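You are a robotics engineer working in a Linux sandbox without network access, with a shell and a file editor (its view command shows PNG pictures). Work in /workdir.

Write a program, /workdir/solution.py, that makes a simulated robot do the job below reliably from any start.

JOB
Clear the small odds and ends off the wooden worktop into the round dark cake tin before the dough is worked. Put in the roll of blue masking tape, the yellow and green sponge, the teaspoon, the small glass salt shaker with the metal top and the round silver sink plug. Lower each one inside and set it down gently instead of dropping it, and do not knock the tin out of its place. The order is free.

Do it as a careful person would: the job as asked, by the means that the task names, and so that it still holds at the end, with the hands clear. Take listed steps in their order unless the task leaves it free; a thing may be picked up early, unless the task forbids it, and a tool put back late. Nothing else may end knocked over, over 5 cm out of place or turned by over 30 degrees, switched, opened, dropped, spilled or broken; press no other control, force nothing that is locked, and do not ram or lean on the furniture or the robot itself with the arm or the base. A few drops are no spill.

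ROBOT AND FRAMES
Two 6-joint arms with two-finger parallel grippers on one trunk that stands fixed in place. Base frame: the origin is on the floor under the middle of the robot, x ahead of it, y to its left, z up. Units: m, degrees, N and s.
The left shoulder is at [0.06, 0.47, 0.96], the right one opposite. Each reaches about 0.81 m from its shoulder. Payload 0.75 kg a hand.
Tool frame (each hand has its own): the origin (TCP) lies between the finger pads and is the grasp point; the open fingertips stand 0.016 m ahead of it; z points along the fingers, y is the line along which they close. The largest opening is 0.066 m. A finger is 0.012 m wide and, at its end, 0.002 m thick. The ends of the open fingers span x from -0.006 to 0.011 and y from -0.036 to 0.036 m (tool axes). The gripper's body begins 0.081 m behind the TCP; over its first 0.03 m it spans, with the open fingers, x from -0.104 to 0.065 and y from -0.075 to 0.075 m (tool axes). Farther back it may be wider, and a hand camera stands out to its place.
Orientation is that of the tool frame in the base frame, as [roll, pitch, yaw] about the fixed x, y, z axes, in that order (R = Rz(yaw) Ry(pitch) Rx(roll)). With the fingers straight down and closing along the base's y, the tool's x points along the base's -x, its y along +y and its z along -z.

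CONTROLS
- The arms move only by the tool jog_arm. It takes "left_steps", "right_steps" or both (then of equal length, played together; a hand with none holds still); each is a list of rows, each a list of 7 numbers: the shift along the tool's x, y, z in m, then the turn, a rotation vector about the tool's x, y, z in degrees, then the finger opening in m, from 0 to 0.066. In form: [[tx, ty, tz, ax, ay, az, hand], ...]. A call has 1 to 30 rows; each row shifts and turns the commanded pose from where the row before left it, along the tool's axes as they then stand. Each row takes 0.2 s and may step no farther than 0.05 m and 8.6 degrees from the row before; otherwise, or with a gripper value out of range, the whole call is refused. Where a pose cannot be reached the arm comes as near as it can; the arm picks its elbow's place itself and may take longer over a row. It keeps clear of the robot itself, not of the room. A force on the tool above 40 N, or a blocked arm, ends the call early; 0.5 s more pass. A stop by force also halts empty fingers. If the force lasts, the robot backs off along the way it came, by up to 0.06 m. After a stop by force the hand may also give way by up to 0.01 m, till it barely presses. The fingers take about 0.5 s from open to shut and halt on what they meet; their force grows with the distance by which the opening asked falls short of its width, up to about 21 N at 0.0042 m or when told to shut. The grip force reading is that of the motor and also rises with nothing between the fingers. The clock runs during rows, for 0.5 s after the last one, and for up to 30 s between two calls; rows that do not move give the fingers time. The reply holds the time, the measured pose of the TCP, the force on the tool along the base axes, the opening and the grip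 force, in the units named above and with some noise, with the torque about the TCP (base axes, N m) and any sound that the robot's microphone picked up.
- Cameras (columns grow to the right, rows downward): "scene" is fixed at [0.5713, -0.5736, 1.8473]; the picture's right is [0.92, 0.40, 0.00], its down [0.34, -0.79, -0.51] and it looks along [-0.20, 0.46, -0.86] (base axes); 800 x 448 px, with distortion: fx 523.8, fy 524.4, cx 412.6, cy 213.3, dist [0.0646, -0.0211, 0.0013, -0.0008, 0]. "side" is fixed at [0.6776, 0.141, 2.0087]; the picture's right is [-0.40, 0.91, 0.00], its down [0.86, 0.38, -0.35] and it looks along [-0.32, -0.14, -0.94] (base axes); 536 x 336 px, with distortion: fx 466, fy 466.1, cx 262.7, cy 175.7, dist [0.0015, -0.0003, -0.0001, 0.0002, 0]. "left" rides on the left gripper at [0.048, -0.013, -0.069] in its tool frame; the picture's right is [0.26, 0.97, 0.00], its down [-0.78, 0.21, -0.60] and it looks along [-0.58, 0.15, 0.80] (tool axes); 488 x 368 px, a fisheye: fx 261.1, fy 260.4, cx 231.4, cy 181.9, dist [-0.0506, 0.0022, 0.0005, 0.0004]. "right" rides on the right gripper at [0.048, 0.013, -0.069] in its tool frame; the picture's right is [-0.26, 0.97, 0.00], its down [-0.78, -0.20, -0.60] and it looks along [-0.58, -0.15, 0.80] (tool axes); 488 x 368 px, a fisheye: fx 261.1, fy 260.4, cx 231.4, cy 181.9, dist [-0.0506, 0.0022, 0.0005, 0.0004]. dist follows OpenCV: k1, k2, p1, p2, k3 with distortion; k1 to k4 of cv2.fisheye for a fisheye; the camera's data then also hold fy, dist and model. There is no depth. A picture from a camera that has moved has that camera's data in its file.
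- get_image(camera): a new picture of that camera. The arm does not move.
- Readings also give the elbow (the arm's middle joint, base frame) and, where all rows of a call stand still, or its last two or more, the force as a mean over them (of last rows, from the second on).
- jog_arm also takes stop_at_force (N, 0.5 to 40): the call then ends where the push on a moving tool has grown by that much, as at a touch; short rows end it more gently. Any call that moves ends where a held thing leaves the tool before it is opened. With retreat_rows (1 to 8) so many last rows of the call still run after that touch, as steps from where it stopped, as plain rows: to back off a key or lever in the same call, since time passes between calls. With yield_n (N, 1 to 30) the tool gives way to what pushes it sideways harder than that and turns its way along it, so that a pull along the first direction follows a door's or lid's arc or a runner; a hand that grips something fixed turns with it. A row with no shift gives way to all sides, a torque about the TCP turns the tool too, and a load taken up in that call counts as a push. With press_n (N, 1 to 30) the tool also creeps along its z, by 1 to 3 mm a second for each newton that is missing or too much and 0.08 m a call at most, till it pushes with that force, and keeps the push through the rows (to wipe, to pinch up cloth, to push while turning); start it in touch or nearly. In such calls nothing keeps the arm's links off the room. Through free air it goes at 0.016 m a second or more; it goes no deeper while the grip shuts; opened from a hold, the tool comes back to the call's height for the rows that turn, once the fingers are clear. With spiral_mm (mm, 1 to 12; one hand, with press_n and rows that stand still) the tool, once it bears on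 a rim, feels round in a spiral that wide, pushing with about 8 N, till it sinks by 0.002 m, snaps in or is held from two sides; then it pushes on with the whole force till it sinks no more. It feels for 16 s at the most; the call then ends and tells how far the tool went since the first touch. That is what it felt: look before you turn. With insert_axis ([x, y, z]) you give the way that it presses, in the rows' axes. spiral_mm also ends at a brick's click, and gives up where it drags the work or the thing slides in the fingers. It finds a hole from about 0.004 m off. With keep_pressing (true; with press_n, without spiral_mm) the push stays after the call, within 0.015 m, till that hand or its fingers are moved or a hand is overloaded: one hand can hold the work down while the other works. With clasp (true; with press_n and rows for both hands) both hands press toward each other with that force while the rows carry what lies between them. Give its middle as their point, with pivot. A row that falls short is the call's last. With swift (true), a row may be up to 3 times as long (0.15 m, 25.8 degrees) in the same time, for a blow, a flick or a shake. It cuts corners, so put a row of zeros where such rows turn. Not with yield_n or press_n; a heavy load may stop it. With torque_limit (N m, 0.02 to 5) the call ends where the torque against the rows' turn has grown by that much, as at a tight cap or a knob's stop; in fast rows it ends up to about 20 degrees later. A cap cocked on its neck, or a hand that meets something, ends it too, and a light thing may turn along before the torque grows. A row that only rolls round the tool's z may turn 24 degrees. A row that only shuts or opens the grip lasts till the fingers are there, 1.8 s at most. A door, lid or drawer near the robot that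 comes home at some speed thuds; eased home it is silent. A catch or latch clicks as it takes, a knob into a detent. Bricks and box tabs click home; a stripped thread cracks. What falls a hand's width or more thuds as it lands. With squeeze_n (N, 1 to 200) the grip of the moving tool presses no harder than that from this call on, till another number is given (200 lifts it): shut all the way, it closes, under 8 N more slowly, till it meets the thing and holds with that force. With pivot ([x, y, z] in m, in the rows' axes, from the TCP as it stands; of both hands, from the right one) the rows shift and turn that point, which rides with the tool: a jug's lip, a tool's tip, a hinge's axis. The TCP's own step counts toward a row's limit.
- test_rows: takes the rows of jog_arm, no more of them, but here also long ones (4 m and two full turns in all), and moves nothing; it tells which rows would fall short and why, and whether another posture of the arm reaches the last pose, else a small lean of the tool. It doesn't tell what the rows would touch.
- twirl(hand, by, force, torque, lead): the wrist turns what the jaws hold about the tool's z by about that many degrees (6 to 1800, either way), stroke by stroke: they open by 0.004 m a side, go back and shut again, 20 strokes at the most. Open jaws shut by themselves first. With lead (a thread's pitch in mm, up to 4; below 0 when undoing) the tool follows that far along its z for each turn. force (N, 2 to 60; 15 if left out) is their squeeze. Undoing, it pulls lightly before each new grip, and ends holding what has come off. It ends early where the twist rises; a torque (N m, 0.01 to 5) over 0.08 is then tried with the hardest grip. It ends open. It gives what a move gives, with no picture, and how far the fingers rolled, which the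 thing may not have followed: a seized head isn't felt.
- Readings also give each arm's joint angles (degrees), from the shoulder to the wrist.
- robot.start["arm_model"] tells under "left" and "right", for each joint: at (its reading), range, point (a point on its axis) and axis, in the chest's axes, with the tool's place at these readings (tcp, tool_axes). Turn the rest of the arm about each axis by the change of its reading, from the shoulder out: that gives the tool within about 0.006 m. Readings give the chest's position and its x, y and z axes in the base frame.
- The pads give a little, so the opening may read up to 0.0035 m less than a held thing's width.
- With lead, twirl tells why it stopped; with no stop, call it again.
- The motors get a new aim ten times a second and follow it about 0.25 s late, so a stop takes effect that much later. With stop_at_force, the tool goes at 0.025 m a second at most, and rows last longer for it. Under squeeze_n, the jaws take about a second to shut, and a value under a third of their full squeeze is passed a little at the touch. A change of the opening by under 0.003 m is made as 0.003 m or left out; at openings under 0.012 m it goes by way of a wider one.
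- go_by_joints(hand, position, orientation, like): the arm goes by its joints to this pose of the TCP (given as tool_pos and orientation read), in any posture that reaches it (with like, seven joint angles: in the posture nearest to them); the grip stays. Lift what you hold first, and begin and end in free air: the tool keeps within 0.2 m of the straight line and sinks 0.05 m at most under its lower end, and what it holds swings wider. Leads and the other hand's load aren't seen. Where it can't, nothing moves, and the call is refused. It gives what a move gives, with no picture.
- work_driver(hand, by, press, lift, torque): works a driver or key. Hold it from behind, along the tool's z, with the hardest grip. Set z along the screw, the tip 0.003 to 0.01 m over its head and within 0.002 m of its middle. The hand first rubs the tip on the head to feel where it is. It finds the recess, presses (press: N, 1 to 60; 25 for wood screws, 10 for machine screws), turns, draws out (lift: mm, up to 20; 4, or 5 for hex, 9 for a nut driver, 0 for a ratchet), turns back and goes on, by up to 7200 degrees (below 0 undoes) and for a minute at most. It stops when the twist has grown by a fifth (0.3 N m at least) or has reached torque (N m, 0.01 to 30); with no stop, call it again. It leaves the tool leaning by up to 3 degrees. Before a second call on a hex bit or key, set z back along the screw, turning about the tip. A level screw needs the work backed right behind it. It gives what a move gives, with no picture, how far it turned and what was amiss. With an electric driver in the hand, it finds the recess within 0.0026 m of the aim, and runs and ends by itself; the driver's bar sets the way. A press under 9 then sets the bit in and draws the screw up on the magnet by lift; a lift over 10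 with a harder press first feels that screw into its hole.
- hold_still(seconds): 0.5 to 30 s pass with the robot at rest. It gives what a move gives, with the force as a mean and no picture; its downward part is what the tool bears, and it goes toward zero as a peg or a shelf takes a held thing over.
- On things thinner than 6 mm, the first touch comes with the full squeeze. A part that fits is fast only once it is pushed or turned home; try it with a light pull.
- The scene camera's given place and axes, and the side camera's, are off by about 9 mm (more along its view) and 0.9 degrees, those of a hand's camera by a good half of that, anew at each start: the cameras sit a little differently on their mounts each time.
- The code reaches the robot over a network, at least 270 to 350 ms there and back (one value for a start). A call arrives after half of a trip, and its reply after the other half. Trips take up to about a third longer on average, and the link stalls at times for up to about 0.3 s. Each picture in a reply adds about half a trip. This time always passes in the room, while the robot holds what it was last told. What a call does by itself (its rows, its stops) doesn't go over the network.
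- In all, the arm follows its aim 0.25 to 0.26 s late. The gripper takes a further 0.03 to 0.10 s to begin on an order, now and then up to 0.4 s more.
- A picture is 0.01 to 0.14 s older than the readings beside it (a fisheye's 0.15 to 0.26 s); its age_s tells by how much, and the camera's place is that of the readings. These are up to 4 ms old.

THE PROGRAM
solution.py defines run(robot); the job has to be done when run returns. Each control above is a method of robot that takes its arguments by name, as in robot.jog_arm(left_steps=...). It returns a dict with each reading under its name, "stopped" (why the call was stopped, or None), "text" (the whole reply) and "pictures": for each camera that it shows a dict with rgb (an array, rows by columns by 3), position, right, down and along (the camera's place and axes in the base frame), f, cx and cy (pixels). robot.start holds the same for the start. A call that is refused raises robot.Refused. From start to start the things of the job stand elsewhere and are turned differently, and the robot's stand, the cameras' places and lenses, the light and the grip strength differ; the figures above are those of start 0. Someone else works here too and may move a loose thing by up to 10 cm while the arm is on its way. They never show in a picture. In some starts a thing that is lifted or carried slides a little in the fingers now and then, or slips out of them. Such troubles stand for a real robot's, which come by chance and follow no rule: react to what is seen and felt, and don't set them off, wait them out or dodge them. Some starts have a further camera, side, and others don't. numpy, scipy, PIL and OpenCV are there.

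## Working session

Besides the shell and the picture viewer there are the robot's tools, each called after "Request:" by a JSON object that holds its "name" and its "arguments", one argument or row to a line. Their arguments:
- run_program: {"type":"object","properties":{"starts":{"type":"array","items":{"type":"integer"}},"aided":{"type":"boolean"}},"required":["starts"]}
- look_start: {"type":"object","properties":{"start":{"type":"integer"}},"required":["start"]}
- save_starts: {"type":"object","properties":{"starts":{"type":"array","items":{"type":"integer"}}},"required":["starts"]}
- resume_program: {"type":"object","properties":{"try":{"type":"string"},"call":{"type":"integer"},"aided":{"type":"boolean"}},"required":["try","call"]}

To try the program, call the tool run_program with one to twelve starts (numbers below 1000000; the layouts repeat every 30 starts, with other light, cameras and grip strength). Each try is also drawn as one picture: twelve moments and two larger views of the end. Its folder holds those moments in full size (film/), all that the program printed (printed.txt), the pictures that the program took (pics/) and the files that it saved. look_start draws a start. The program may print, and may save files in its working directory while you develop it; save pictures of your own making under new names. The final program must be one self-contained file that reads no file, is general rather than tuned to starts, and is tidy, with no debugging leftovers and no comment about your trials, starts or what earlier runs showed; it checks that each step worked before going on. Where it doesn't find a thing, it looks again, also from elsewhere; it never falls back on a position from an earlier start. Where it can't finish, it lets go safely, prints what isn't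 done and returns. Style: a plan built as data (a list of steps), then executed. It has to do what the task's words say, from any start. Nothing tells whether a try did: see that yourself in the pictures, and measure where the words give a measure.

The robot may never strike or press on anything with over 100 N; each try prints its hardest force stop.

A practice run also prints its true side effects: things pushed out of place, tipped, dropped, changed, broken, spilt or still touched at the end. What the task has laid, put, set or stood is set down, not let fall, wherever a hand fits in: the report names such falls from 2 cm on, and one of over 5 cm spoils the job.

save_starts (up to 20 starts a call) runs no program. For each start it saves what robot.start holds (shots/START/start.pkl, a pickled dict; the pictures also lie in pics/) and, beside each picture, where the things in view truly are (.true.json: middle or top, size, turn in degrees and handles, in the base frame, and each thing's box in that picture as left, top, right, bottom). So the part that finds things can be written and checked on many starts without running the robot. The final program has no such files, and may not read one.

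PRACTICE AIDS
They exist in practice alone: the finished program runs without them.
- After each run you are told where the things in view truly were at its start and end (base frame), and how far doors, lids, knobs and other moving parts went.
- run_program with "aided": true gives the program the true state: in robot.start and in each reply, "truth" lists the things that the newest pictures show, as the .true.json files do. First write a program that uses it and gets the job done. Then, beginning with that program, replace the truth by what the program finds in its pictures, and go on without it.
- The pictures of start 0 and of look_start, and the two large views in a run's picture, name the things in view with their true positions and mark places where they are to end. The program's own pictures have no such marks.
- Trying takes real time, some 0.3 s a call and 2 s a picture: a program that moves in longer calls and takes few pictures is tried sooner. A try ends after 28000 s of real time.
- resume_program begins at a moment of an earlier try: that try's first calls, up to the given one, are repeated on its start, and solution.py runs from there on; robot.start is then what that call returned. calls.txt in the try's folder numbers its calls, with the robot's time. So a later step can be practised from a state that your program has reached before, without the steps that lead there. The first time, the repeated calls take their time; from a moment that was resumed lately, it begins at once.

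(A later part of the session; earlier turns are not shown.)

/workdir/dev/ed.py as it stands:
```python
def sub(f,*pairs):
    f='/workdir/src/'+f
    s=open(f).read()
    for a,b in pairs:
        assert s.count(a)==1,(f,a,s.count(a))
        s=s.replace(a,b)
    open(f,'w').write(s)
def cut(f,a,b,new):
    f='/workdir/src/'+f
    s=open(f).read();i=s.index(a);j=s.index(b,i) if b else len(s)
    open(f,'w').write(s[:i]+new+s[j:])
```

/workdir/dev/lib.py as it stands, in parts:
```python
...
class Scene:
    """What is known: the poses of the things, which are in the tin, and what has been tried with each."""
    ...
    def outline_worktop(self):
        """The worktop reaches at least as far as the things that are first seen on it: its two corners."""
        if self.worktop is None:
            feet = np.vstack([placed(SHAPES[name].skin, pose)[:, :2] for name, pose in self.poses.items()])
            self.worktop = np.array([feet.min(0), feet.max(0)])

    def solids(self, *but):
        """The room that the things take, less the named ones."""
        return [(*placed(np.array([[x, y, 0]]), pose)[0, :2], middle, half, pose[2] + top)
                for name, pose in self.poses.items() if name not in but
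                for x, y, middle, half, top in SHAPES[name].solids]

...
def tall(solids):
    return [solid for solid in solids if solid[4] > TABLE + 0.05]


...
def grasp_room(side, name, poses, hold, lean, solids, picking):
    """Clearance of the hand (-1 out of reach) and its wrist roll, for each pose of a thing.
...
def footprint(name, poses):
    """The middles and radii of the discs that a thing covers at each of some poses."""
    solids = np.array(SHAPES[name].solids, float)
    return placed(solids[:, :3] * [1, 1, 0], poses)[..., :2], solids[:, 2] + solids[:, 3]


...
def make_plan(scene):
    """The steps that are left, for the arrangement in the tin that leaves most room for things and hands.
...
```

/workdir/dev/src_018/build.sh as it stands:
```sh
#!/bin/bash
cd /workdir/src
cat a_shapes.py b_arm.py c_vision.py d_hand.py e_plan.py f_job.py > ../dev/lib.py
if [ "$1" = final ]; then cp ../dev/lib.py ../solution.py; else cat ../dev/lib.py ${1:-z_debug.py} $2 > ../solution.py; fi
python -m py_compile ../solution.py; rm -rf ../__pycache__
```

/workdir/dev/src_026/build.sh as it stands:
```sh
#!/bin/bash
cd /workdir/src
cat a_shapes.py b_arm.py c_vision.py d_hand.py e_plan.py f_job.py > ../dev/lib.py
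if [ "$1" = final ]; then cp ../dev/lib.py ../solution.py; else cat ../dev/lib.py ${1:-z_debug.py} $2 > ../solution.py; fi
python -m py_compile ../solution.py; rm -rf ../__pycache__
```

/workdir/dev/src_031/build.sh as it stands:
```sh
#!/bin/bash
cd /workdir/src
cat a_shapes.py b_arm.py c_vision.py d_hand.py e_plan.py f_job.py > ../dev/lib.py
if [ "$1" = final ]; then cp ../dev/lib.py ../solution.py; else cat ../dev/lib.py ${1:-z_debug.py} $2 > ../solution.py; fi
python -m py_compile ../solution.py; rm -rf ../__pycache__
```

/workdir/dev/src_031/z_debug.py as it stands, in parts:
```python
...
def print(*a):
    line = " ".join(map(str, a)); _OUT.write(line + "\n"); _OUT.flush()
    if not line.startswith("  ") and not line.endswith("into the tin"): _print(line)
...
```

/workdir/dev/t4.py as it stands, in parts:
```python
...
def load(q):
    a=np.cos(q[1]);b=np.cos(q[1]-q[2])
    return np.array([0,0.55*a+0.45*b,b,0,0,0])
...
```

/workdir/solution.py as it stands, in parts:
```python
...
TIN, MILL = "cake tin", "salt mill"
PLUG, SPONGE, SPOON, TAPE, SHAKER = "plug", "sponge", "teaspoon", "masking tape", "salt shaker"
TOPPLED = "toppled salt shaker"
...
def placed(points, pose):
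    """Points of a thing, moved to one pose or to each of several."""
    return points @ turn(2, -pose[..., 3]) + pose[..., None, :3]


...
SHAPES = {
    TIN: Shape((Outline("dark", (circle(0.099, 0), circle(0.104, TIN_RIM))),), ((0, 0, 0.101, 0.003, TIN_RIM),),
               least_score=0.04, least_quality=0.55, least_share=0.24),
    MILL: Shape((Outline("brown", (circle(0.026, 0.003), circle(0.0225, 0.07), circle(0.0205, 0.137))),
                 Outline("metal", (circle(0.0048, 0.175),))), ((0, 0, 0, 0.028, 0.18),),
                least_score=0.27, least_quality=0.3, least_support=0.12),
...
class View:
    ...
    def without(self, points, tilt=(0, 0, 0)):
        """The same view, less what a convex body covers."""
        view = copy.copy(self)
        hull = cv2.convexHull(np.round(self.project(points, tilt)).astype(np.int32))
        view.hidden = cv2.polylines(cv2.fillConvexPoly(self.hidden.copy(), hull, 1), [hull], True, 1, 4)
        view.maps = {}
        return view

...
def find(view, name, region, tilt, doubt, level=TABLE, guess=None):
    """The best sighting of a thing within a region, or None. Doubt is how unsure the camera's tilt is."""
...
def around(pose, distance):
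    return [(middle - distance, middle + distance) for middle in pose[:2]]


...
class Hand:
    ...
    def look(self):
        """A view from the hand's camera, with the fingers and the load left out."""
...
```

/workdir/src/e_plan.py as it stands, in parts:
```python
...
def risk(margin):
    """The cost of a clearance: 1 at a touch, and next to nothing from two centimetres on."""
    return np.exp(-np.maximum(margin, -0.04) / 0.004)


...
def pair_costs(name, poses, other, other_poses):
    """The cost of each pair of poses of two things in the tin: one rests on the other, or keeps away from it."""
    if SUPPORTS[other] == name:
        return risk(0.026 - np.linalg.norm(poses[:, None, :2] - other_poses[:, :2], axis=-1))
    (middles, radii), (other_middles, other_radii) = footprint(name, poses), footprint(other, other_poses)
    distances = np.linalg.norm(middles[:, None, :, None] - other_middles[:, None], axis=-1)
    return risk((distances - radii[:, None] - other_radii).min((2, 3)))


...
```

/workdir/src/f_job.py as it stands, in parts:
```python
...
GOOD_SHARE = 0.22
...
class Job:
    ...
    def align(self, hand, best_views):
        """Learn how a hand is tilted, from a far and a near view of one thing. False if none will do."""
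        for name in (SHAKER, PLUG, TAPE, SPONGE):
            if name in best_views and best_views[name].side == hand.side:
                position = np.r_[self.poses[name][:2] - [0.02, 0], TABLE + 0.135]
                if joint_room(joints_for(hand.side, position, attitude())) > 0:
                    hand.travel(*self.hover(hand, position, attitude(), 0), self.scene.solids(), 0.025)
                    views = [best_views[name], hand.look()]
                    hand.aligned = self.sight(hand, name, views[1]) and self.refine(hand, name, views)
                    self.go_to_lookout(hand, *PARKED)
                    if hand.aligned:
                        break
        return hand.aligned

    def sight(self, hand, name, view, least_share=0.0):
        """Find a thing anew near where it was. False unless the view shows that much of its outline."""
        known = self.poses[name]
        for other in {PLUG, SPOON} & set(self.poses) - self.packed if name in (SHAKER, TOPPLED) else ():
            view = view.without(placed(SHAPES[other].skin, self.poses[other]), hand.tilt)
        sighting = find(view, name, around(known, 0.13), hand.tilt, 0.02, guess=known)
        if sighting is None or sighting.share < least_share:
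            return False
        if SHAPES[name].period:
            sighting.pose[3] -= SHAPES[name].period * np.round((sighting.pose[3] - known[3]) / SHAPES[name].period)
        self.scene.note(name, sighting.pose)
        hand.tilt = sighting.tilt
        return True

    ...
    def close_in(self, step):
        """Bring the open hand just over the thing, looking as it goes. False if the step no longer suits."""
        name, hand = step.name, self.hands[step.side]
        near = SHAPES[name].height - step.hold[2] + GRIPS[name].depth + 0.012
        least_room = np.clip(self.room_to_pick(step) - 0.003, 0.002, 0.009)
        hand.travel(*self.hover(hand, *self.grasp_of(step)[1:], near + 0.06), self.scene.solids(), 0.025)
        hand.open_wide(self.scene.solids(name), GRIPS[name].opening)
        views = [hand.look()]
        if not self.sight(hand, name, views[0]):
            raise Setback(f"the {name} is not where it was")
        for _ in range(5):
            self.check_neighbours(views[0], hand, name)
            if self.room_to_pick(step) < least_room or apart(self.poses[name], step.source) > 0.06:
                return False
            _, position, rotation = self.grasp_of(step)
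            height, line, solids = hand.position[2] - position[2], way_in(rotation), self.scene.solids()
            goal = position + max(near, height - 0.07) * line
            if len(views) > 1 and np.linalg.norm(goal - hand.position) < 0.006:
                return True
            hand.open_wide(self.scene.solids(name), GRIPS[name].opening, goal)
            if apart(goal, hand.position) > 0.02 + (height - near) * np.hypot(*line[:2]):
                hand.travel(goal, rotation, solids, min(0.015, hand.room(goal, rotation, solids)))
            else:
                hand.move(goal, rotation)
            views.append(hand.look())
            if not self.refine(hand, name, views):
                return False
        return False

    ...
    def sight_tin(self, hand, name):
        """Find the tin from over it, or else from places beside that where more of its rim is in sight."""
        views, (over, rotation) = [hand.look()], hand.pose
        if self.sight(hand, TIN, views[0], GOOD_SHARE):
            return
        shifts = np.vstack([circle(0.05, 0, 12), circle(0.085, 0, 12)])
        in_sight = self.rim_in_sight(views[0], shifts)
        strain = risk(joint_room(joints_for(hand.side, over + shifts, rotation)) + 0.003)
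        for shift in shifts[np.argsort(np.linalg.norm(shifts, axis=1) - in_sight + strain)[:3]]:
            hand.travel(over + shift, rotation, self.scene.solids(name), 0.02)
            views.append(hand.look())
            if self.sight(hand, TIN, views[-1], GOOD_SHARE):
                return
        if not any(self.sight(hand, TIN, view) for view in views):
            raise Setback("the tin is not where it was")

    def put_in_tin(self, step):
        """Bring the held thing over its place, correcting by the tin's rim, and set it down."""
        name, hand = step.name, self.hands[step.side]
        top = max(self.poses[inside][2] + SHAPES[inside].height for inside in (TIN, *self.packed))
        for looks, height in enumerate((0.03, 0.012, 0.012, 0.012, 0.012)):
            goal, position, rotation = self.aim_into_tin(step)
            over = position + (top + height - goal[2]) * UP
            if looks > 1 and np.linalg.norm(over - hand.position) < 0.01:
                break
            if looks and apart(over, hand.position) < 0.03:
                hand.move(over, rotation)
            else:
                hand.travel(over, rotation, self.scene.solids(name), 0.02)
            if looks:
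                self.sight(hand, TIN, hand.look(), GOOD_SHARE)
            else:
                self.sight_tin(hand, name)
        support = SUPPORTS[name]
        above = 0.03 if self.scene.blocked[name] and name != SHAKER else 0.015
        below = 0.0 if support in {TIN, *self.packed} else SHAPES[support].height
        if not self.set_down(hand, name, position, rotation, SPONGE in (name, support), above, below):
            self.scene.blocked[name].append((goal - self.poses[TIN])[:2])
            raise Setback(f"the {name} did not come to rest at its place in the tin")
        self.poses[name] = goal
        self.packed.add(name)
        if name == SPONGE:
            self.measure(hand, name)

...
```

View /workdir/v/a.png

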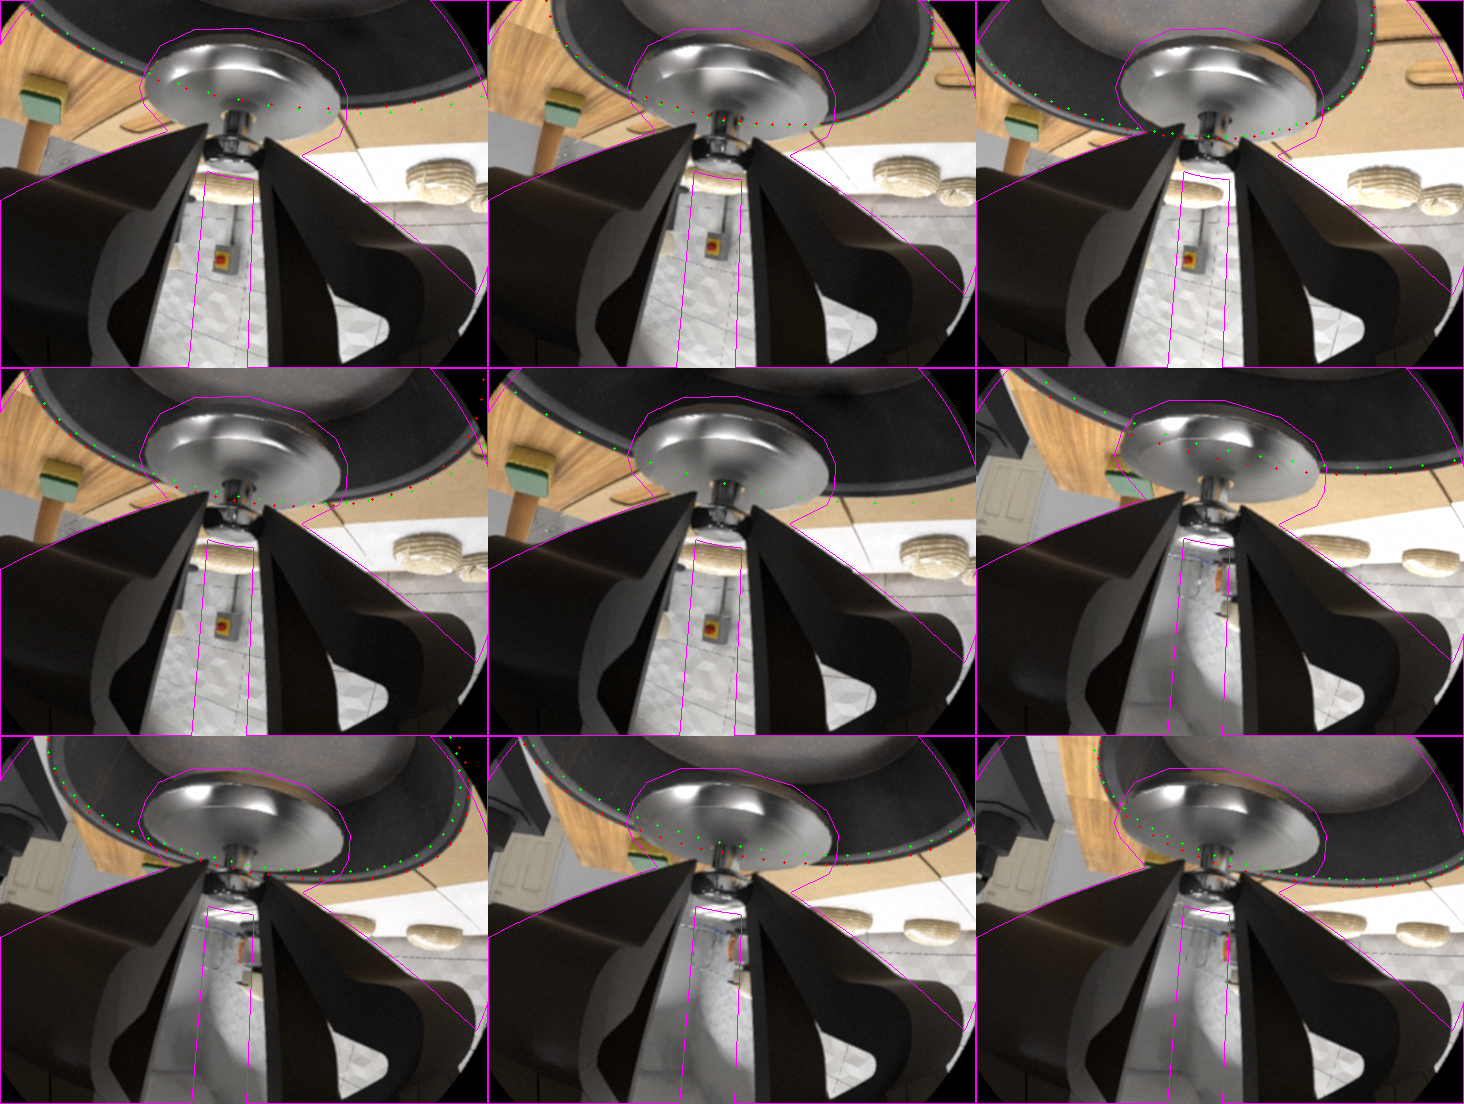

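```bash
cd /workdir; cat > dev/h10.py <<'EOF'
import sys,glob,json,importlib,numpy as np
sys.path.insert(0,'/workdir/dev')
M=importlib.import_module(sys.argv[1])
for s in (map(int,sys.argv[2:]) if sys.argv[2:] else range(30)):
    T={}
    for f in glob.glob(f'shots/{s}/pics/*.true.json'):
        for t in json.load(open(f))['things']: T[t['name']]=t
    sc=M.Scene()
    for n in (M.TIN,M.MILL,*M.ORDER):
        if n not in T: continue
        t=T[n]; c=np.array(t['centre'])
        if n==M.SPONGE:
            k=np.array(t['corners']);d=k[1]-k[0];d2=k[2]-k[1];d=d if np.hypot(*d[:2])>np.hypot(*d2[:2]) else d2;yaw=np.arctan2(d[1],d[0])
        else: yaw=np.radians(t['yaw'])
        p=np.r_[c[:2],.9,yaw]
        if n==M.SPOON: p[:2]+=.012*np.array([np.cos(yaw),np.sin(yaw)])
        sc.poses[n]=p
    sc.outline_worktop()
    P=M.make_plan(sc); o=[]; tin=sc.poses[M.TIN].copy(); G={st.name:st.goal for st in P if st.tin is not None}
    def gap(a,b):
        (m,r),(n,q)=M.footprint(a,G[a][None]),M.footprint(b,G[b][None])
        return 1e3*(np.linalg.norm(m[0][:,None]-n[0],axis=-1)-r[:,None]-q).min()
    for st in P:
        if st.tin is None: o.append(st.name[-4:]+'>'); continue
        m,r=M.footprint(st.name,st.goal[None]); wall=1e3*(M.TIN_INSIDE-(np.linalg.norm(m[0]-tin[:2],axis=1)+r).max())
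        room=M.grasp_room(st.side,st.name,st.goal[None],st.hold,st.lean,M.tall(sc.solids(*M.ORDER)),False)[0][0]*1e3
        o.append(f"{st.name[-4:]} {st.side[0]}{np.degrees(st.lean):.0f} h{room:.0f} w{wall:.0f}")
    print(s,' | '.join(o),'gaps plug/sponge %.0f shaker/sponge %.0f shaker/plug %.0f shaker/tape %.0f'%(gap(M.PLUG,M.SPONGE),gap(M.SHAKER,M.SPONGE),gap(M.SHAKER,M.PLUG),gap(M.SHAKER,M.TAPE)),flush=True)
EOF
(python dev/h10.py lib $(seq 0 14) > /tmp/a.txt &  python dev/h10.py lib $(seq 15 29) > /tmp/b.txt; wait); cat /tmp/a.txt /tmp/b.txt | sed 's/gaps plug.sponge/ps/; s/shaker.sponge/ss/; s/shaker.plug/sp/; s/shaker.tape/st/' | tee /tmp/before.txt
```

```text
0 plug> | plug l45 h17 w7 | onge r-30 h6 w13 | poon> | poon l-30 h23 w16 | aker l45 h12 w19 | tape l-35 h24 w10 ps 10 ss 15 sp 16 st 12
1 plug r25 h20 w10 | onge r-10 h13 w16 | poon l-30 h22 w20 | aker l50 h17 w16 | tape l-30 h22 w12 ps 12 ss 18 sp 17 st 14
2 plug r-15 h29 w13 | onge r0 h19 w12 | poon l-30 h19 w19 | aker l-20 h16 w17 | tape l-30 h23 w10 ps 16 ss 19 sp 16 st 14
3 plug r-15 h20 w13 | onge r5 h18 w12 | poon l-40 h12 w19 | aker l-30 h10 w16 | tape l-40 h14 w10 ps 16 ss 16 sp 23 st 13
4 plug r-20 h9 w13 | onge r20 h10 w10 | poon l-30 h19 w21 | aker l50 h12 w14 | tape l-25 h25 w14 ps 14 ss 20 sp 21 st 12
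5 plug r30 h15 w10 | onge r-15 h9 w16 | poon l25 h20 w18 | aker l-35 h14 w16 | tape l-20 h27 w12 ps 12 ss 18 sp 17 st 14
6 plug r20 h22 w13 | onge r-5 h15 w13 | poon l-35 h18 w19 | aker r35 h18 w14 | tape l-30 h25 w14 ps 14 ss 23 sp 21 st 12
7 plug r25 h15 w13 | onge r-15 h10 w12 | poon l15 h20 w19 | aker l-35 h18 w17 | tape l-15 h24 w10 ps 16 ss 19 sp 16 st 14
8 plug r-15 h29 w14 | onge r-5 h20 w16 | poon l-35 h18 w20 | aker r35 h18 w14 | tape l-35 h19 w12 ps 12 ss 17 sp 12 st 15
9 plug r30 h15 w10 | onge r-15 h10 w16 | poon l25 h19 w18 | aker l-35 h14 w16 | tape l-20 h27 w12 ps 12 ss 18 sp 17 st 14
10 plug r-15 h18 w13 | onge r5 h14 w13 | poon> | poon l-40 h14 w21 | aker> | aker r-30 h19 w14 | tape l-40 h16 w14 ps 14 ss 23 sp 21 st 12
11 plug r-15 h29 w13 | onge r0 h19 w12 | poon l30 h17 w18 | aker l-30 h13 w17 | tape l-35 h20 w10 ps 16 ss 19 sp 16 st 14
12 plug r-15 h28 w13 | onge r0 h19 w12 | poon l-40 h14 w18 | aker l-30 h13 w17 | tape l-35 h20 w10 ps 16 ss 19 sp 16 st 14
13 plug r20 h22 w10 | onge r5 h19 w16 | poon l-30 h21 w19 | aker l-20 h14 w16 | tape l-35 h22 w12 ps 12 ss 18 sp 17 st 14
14 plug r25 h25 w14 | onge r-5 h16 w16 | poon> | poon l-40 h6 w12 | aker r40 h18 w14 | tape l-40 h10 w12 ps 12 ss 17 sp 12 st 15
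15 plug r20 h23 w13 | onge r0 h15 w13 | poon l25 h20 w19 | aker l50 h17 w14 | tape l-20 h16 w14 ps 14 ss 23 sp 21 st 12
16 plug r-15 h20 w13 | onge r5 h15 w13 | poon l20 h27 w19 | aker r35 h18 w14 | tape l-20 h32 w14 ps 14 ss 23 sp 21 st 12
17 plug r-15 h29 w13 | onge r0 h15 w13 | poon l-20 h23 w19 | aker l45 h17 w14 | tape l-25 h19 w14 ps 14 ss 23 sp 21 st 12
18 plug r-15 h29 w13 | onge r0 h15 w13 | poon r-40 h14 w21 | aker> | aker r20 h20 w14 | tape l-40 h12 w14 ps 14 ss 23 sp 21 st 12
19 plug r-15 h20 w13 | onge r5 h15 w13 | poon l-30 h21 w19 | aker r-35 h18 w14 | tape l-30 h26 w14 ps 14 ss 23 sp 21 st 12
20 plug r-15 h28 w14 | onge r5 h20 w16 | poon r25 h25 w20 | aker r40 h18 w14 | tape l-40 h10 w12 ps 12 ss 17 sp 12 st 15
21 plug r25 h20 w10 | onge r-10 h13 w16 | poon l-25 h17 w19 | aker l50 h13 w16 | tape l-25 h19 w12 ps 12 ss 18 sp 17 st 14
22 plug r-15 h29 w13 | onge r-5 h17 w17 | poon l-40 h11 w20 | aker r-20 h16 w10 | tape l-40 h13 w14 ps 15 ss 19 sp 18 st 17
23 plug r25 h19 w10 | onge r-10 h11 w16 | poon l-30 h22 w19 | aker l50 h11 w16 | tape l-35 h17 w12 ps 12 ss 18 sp 17 st 14
24 plug r25 h20 w10 | onge r-10 h13 w16 | poon l-30 h20 w17 | aker l50 h13 w16 | tape l-25 h19 w12 ps 12 ss 18 sp 17 st 14
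25 plug r-20 h12 w13 | onge r15 h14 w10 | poon l-25 h19 w19 | aker l45 h13 w14 | tape l-20 h28 w14 ps 14 ss 20 sp 21 st 12
26 plug r-15 h29 w13 | onge r0 h19 w12 | poon> | poon r15 h30 w19 | aker r50 h21 w17 | tape l-40 h11 w10 ps 16 ss 19 sp 16 st 14
27 plug> | plug l45 h17 w7 | onge r-30 h6 w13 | poon l-30 h23 w16 | aker l45 h12 w19 | tape l-35 h24 w10 ps 10 ss 15 sp 16 st 12
28 plug r35 h9 w10 | onge r-20 h7 w16 | poon l-10 h37 w20 | aker l-30 h19 w14 | tape l-10 h34 w12 ps 12 ss 17 sp 26 st 15
29 plug r-25 h7 w14 | onge r-20 h6 w16 | poon l-10 h30 w19 | aker l-30 h19 w14 | tape l-10 h34 w12 ps 12 ss 17 sp 12 st 15
```

```bash
cd /workdir/src; cat > /tmp/e.py <<'EOF'
from ed import *
sub('e_plan.py',('''    """The cost of each pair of poses of two things in the tin: one rests on the other, or keeps away from it."""
''','''    """The cost of each pair of poses of two things in the tin: one rests on the other, or keeps away from it.

    The sponge does no harm by brushing the flat plug, so these two may lie closer.
    """
'''),
('''    return risk((distances - radii[:, None] - other_radii).min((2, 3)))''',
'''    return risk((distances - radii[:, None] - other_radii).min((2, 3)) + 0.005 * ({name, other} == {SPONGE, PLUG}))'''))
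cut('f_job.py','    def sight(self','        if SHAPES[name].period:','''    def sight(self, hand, name, views, least_share=0.0):
        """Find a thing anew near where it was, by the best of some views. False unless that much outline is met."""
        known = self.poses[name]
        for other in {PLUG, SPOON} & set(self.poses) - self.packed if name in (SHAKER, TOPPLED) else ():
            views = [view.without(placed(SHAPES[other].skin, self.poses[other]), hand.tilt) for view in views]
        sightings = (find(view, name, around(known, 0.13), hand.tilt, 0.02, guess=known) for view in views)
        sighting = max(filter(None, sightings), key=lambda sighting: sighting.share, default=None)
        if sighting is None or sighting.share < least_share:
            return False
''')
sub('f_job.py',('self.sight(hand, name, views[1]) and','self.sight(hand, name, views[1:]) and'),
('if not self.sight(hand, name, views[0]):','if not self.sight(hand, name, views):'),
('self.sight(hand, TIN, views[0], GOOD_SHARE)','self.sight(hand, TIN, views, GOOD_SHARE)'),
('self.sight(hand, TIN, views[-1], GOOD_SHARE)','self.sight(hand, TIN, views[-1:], GOOD_SHARE)'),
('if not any(self.sight(hand, TIN, view) for view in views):','if not self.sight(hand, TIN, views):'),
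('self.sight(hand, TIN, hand.look(), GOOD_SHARE)','self.sight(hand, TIN, [hand.look()], GOOD_SHARE)'))
EOF
PYTHONPATH=../dev python /tmp/e.py; grep -n 'self.sight(' f_job.py; ./build.sh final; awk 'length>120' ../solution.py; cp ../dev/final_031.py ../solution.py; cd ..
(python dev/h10.py lib $(seq 0 14) > /tmp/a.txt &  python dev/h10.py lib $(seq 15 29) > /tmp/b.txt; wait); cat /tmp/a.txt /tmp/b.txt | sed 's/gaps plug.sponge/ps/; s/shaker.sponge/ss/; s/shaker.plug/sp/; s/shaker.tape/st/' > /tmp/after.txt; diff /tmp/before.txt /tmp/after.txt | grep '^>'
```

```text
119:                    hand.aligned = self.sight(hand, name, views[1:]) and self.refine(hand, name, views)
189:        if not self.sight(hand, name, views):
288:        if self.sight(hand, TIN, views, GOOD_SHARE):
296:            if self.sight(hand, TIN, views[-1:], GOOD_SHARE):
298:        if not self.sight(hand, TIN, views):
315:                self.sight(hand, TIN, [hand.look()], GOOD_SHARE)
> 1 plug r25 h18 w13 | onge r-15 h16 w14 | poon l-30 h22 w20 | aker l50 h17 w16 | tape l-30 h22 w12 ps 7 ss 16 sp 23 st 14
> 2 plug r-10 h30 w19 | onge r-5 h20 w16 | poon l-30 h23 w19 | aker r40 h18 w14 | tape l-30 h29 w12 ps 6 ss 17 sp 17 st 15
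> 3 plug r20 h25 w10 | onge r5 h20 w16 | poon l-40 h12 w19 | aker l-30 h10 w16 | tape l-40 h14 w10 ps 12 ss 18 sp 17 st 13
> 4 plug r30 h15 w10 | onge r-20 h12 w15 | poon l-25 h23 w19 | aker l50 h12 w14 | tape l-30 h22 w12 ps 6 ss 18 sp 26 st 15
> 5 plug r30 h14 w14 | onge r-15 h10 w15 | poon l20 h28 w19 | aker l-35 h10 w13 | tape l-20 h31 w10 ps 8 ss 18 sp 25 st 15
> 7 plug r25 h15 w13 | onge r-20 h11 w14 | poon l15 h23 w20 | aker l-35 h16 w16 | tape l-20 h28 w12 ps 7 ss 16 sp 23 st 14
> 8 plug r-10 h30 w19 | onge r-5 h20 w16 | poon l-35 h18 w20 | aker r35 h18 w14 | tape l-35 h19 w12 ps 6 ss 17 sp 17 st 15
> 9 plug r30 h14 w14 | onge r-15 h13 w15 | poon l20 h28 w19 | aker l-35 h10 w13 | tape l-20 h31 w10 ps 8 ss 18 sp 25 st 15
> 11 plug r-15 h29 w19 | onge r-5 h20 w16 | poon l-30 h14 w20 | aker l-20 h12 w14 | tape l-35 h17 w12 ps 6 ss 17 sp 17 st 15
> 12 plug r-15 h27 w14 | onge r0 h19 w12 | poon l-40 h14 w18 | aker l-30 h13 w17 | tape l-35 h20 w10 ps 10 ss 19 sp 23 st 14
> 13 plug r20 h26 w19 | onge r5 h19 w16 | poon l-30 h21 w19 | aker l-20 h13 w14 | tape l-35 h22 w12 ps 6 ss 17 sp 17 st 15
> 14 plug r25 h28 w19 | onge r-5 h16 w16 | poon> | poon l-40 h6 w12 | aker r40 h18 w14 | tape l-40 h10 w12 ps 6 ss 17 sp 17 st 15
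> 15 plug r25 h26 w14 | onge r-5 h16 w20 | poon l25 h24 w19 | aker l50 h15 w13 | tape l-25 h23 w12 ps 9 ss 19 sp 16 st 12
> 16 plug r-15 h18 w19 | onge r-5 h20 w16 | poon l-25 h28 w19 | aker l-10 h16 w14 | tape l-25 h32 w12 ps 6 ss 17 sp 17 st 15
> 17 plug r-10 h27 w19 | onge r0 h19 w16 | poon l-20 h24 w19 | aker l45 h17 w14 | tape l-20 h23 w12 ps 6 ss 17 sp 17 st 15
> 18 plug r-15 h31 w14 | onge r-5 h23 w18 | poon r-40 h14 w21 | aker> | aker r20 h20 w14 | tape l-40 h12 w14 ps 8 ss 16 sp 12 st 12
> 19 plug r20 h29 w19 | onge r5 h20 w16 | poon l-30 h21 w19 | aker r35 h18 w14 | tape l-30 h24 w12 ps 6 ss 17 sp 17 st 15
> 20 plug r-10 h30 w19 | onge r5 h20 w16 | poon r25 h25 w20 | aker r40 h18 w14 | tape l-40 h10 w12 ps 6 ss 17 sp 17 st 15
> 21 plug r-15 h13 w13 | onge r-15 h16 w14 | poon l-25 h17 w19 | aker l50 h14 w14 | tape l-25 h19 w12 ps 7 ss 17 sp 31 st 15
> 22 plug r-10 h28 w14 | onge r-5 h23 w18 | poon l-40 h11 w20 | aker r-20 h20 w14 | tape l-40 h13 w14 ps 8 ss 16 sp 12 st 12
> 23 plug r25 h19 w10 | onge r-15 h17 w15 | poon l-30 h22 w19 | aker l50 h11 w16 | tape l-35 h17 w12 ps 6 ss 17 sp 17 st 14
> 24 plug r0 h16 w14 | onge r-15 h16 w14 | poon l-40 h15 w23 | aker l-20 h12 w13 | tape l-35 h26 w12 ps 8 ss 17 sp 27 st 12
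> 25 plug r25 h17 w10 | onge r-15 h17 w15 | poon l-20 h25 w19 | aker l50 h17 w16 | tape l-25 h25 w12 ps 6 ss 17 sp 17 st 14
> 26 plug r-10 h25 w14 | onge r0 h22 w15 | poon> | poon r15 h32 w20 | aker r50 h14 w13 | tape l-40 h11 w10 ps 8 ss 18 sp 25 st 15
> 28 plug r35 h9 w14 | onge r-25 h12 w9 | poon l-15 h30 w19 | aker l-30 h16 w13 | tape l-5 h29 w14 ps 5 ss 25 sp 25 st 15
> 29 plug r-25 h7 w14 | onge r-20 h7 w17 | poon l-10 h35 w19 | aker l-30 h19 w14 | tape l-10 h34 w12 ps 7 ss 21 sp 12 st 15
```

```bash
cd /workdir/src; cat > /tmp/e.py <<'EOF'
from ed import *
sub('e_plan.py',('''    """The cost of each pair of poses of two things in the tin: one rests on the other, or keeps away from it.

    The sponge does no harm by brushing the flat plug, so these two may lie closer.
    """
''','''    """The cost of each pair of poses of two things in the tin: one rests on the other, or keeps away from it."""
'''),
(''' + 0.005 * ({name, other} == {SPONGE, PLUG}))''',''')'''))
EOF
PYTHONPATH=../dev python /tmp/e.py; ./build.sh final; awk 'length>120' ../solution.py; cd ..; diff dev/final_031.py solution.py; cp solution.py dev/final_034.py; rm -rf dev/src_034; cp -r src dev/src_034; python -m pyflakes solution.py 2>&1 | head
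```

```text
809a810,817
> def reach_aslant(side, name, poses, position, rotation, solids):
>     """The joints' room if a thing comes down into the tin from a little nearer the shoulder, where it can."""
>     nearer = (SHOULDERS[side] - position) * [1, 1, 0]
>     nearer *= 0.018 / np.linalg.norm(nearer, axis=1, keepdims=True)
>     passes = clearance(placed(SHAPES[name].skin, poses) + nearer[:, None], solids) > 0.01
>     return np.where(passes, joint_room(joints_for(side, position + nearer, rotation)), -1)
> 
> 
811c819,822
<     """Clearance of the hand (-1 out of reach) and its wrist roll, for each pose of a thing."""
---
>     """Clearance of the hand (-1 out of reach) and its wrist roll, for each pose of a thing.
> 
>     Over the tin's rim the arm may fall a little short, but the room so gained counts for less.
>     """
815c826,831
<     room = np.minimum(joint_room(joints), joint_room(joints_for(side, position + rise, rotation)))
---
>     reach = joint_room(joints_for(side, position + rise, rotation))
>     if not picking:
>         tight = (reach < 0.008) & (joint_room(joints) > 0)
>         aslant = reach_aslant(side, name, poses[tight], (position + rise)[tight], rotation[tight], solids)
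>         reach[tight] = np.maximum(reach[tight], aslant / 3)
>     room = np.minimum(joint_room(joints), reach)
1115c1131
<                     hand.aligned = self.sight(hand, name, views[1]) and self.refine(hand, name, views)
---
>                     hand.aligned = self.sight(hand, name, views[1:]) and self.refine(hand, name, views)
1121,1122c1137,1138
<     def sight(self, hand, name, view, least_share=0.0):
<         """Find a thing anew near where it was. False unless the view shows that much of its outline."""
---
>     def sight(self, hand, name, views, least_share=0.0):
>         """Find a thing anew near where it was, by the best of some views. False unless that much outline is met."""
1125,1126c1141,1143
<             view = view.without(placed(SHAPES[other].skin, self.poses[other]), hand.tilt)
<         sighting = find(view, name, around(known, 0.13), hand.tilt, 0.02, guess=known)
---
>             views = [view.without(placed(SHAPES[other].skin, self.poses[other]), hand.tilt) for view in views]
>         sightings = (find(view, name, around(known, 0.13), hand.tilt, 0.02, guess=known) for view in views)
>         sighting = max(filter(None, sightings), key=lambda sighting: sighting.share, default=None)
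1184c1201
<         if not self.sight(hand, name, views[0]):
---
>         if not self.sight(hand, name, views):
1283c1300
<         if self.sight(hand, TIN, views[0], GOOD_SHARE):
---
>         if self.sight(hand, TIN, views, GOOD_SHARE):
1291c1308
<             if self.sight(hand, TIN, views[-1], GOOD_SHARE):
---
>             if self.sight(hand, TIN, views[-1:], GOOD_SHARE):
1293c1310
<         if not any(self.sight(hand, TIN, view) for view in views):
---
>         if not self.sight(hand, TIN, views):
1310c1327
<                 self.sight(hand, TIN, hand.look(), GOOD_SHARE)
---
>                 self.sight(hand, TIN, [hand.look()], GOOD_SHARE)
python3.13: No module named pyflakes
```

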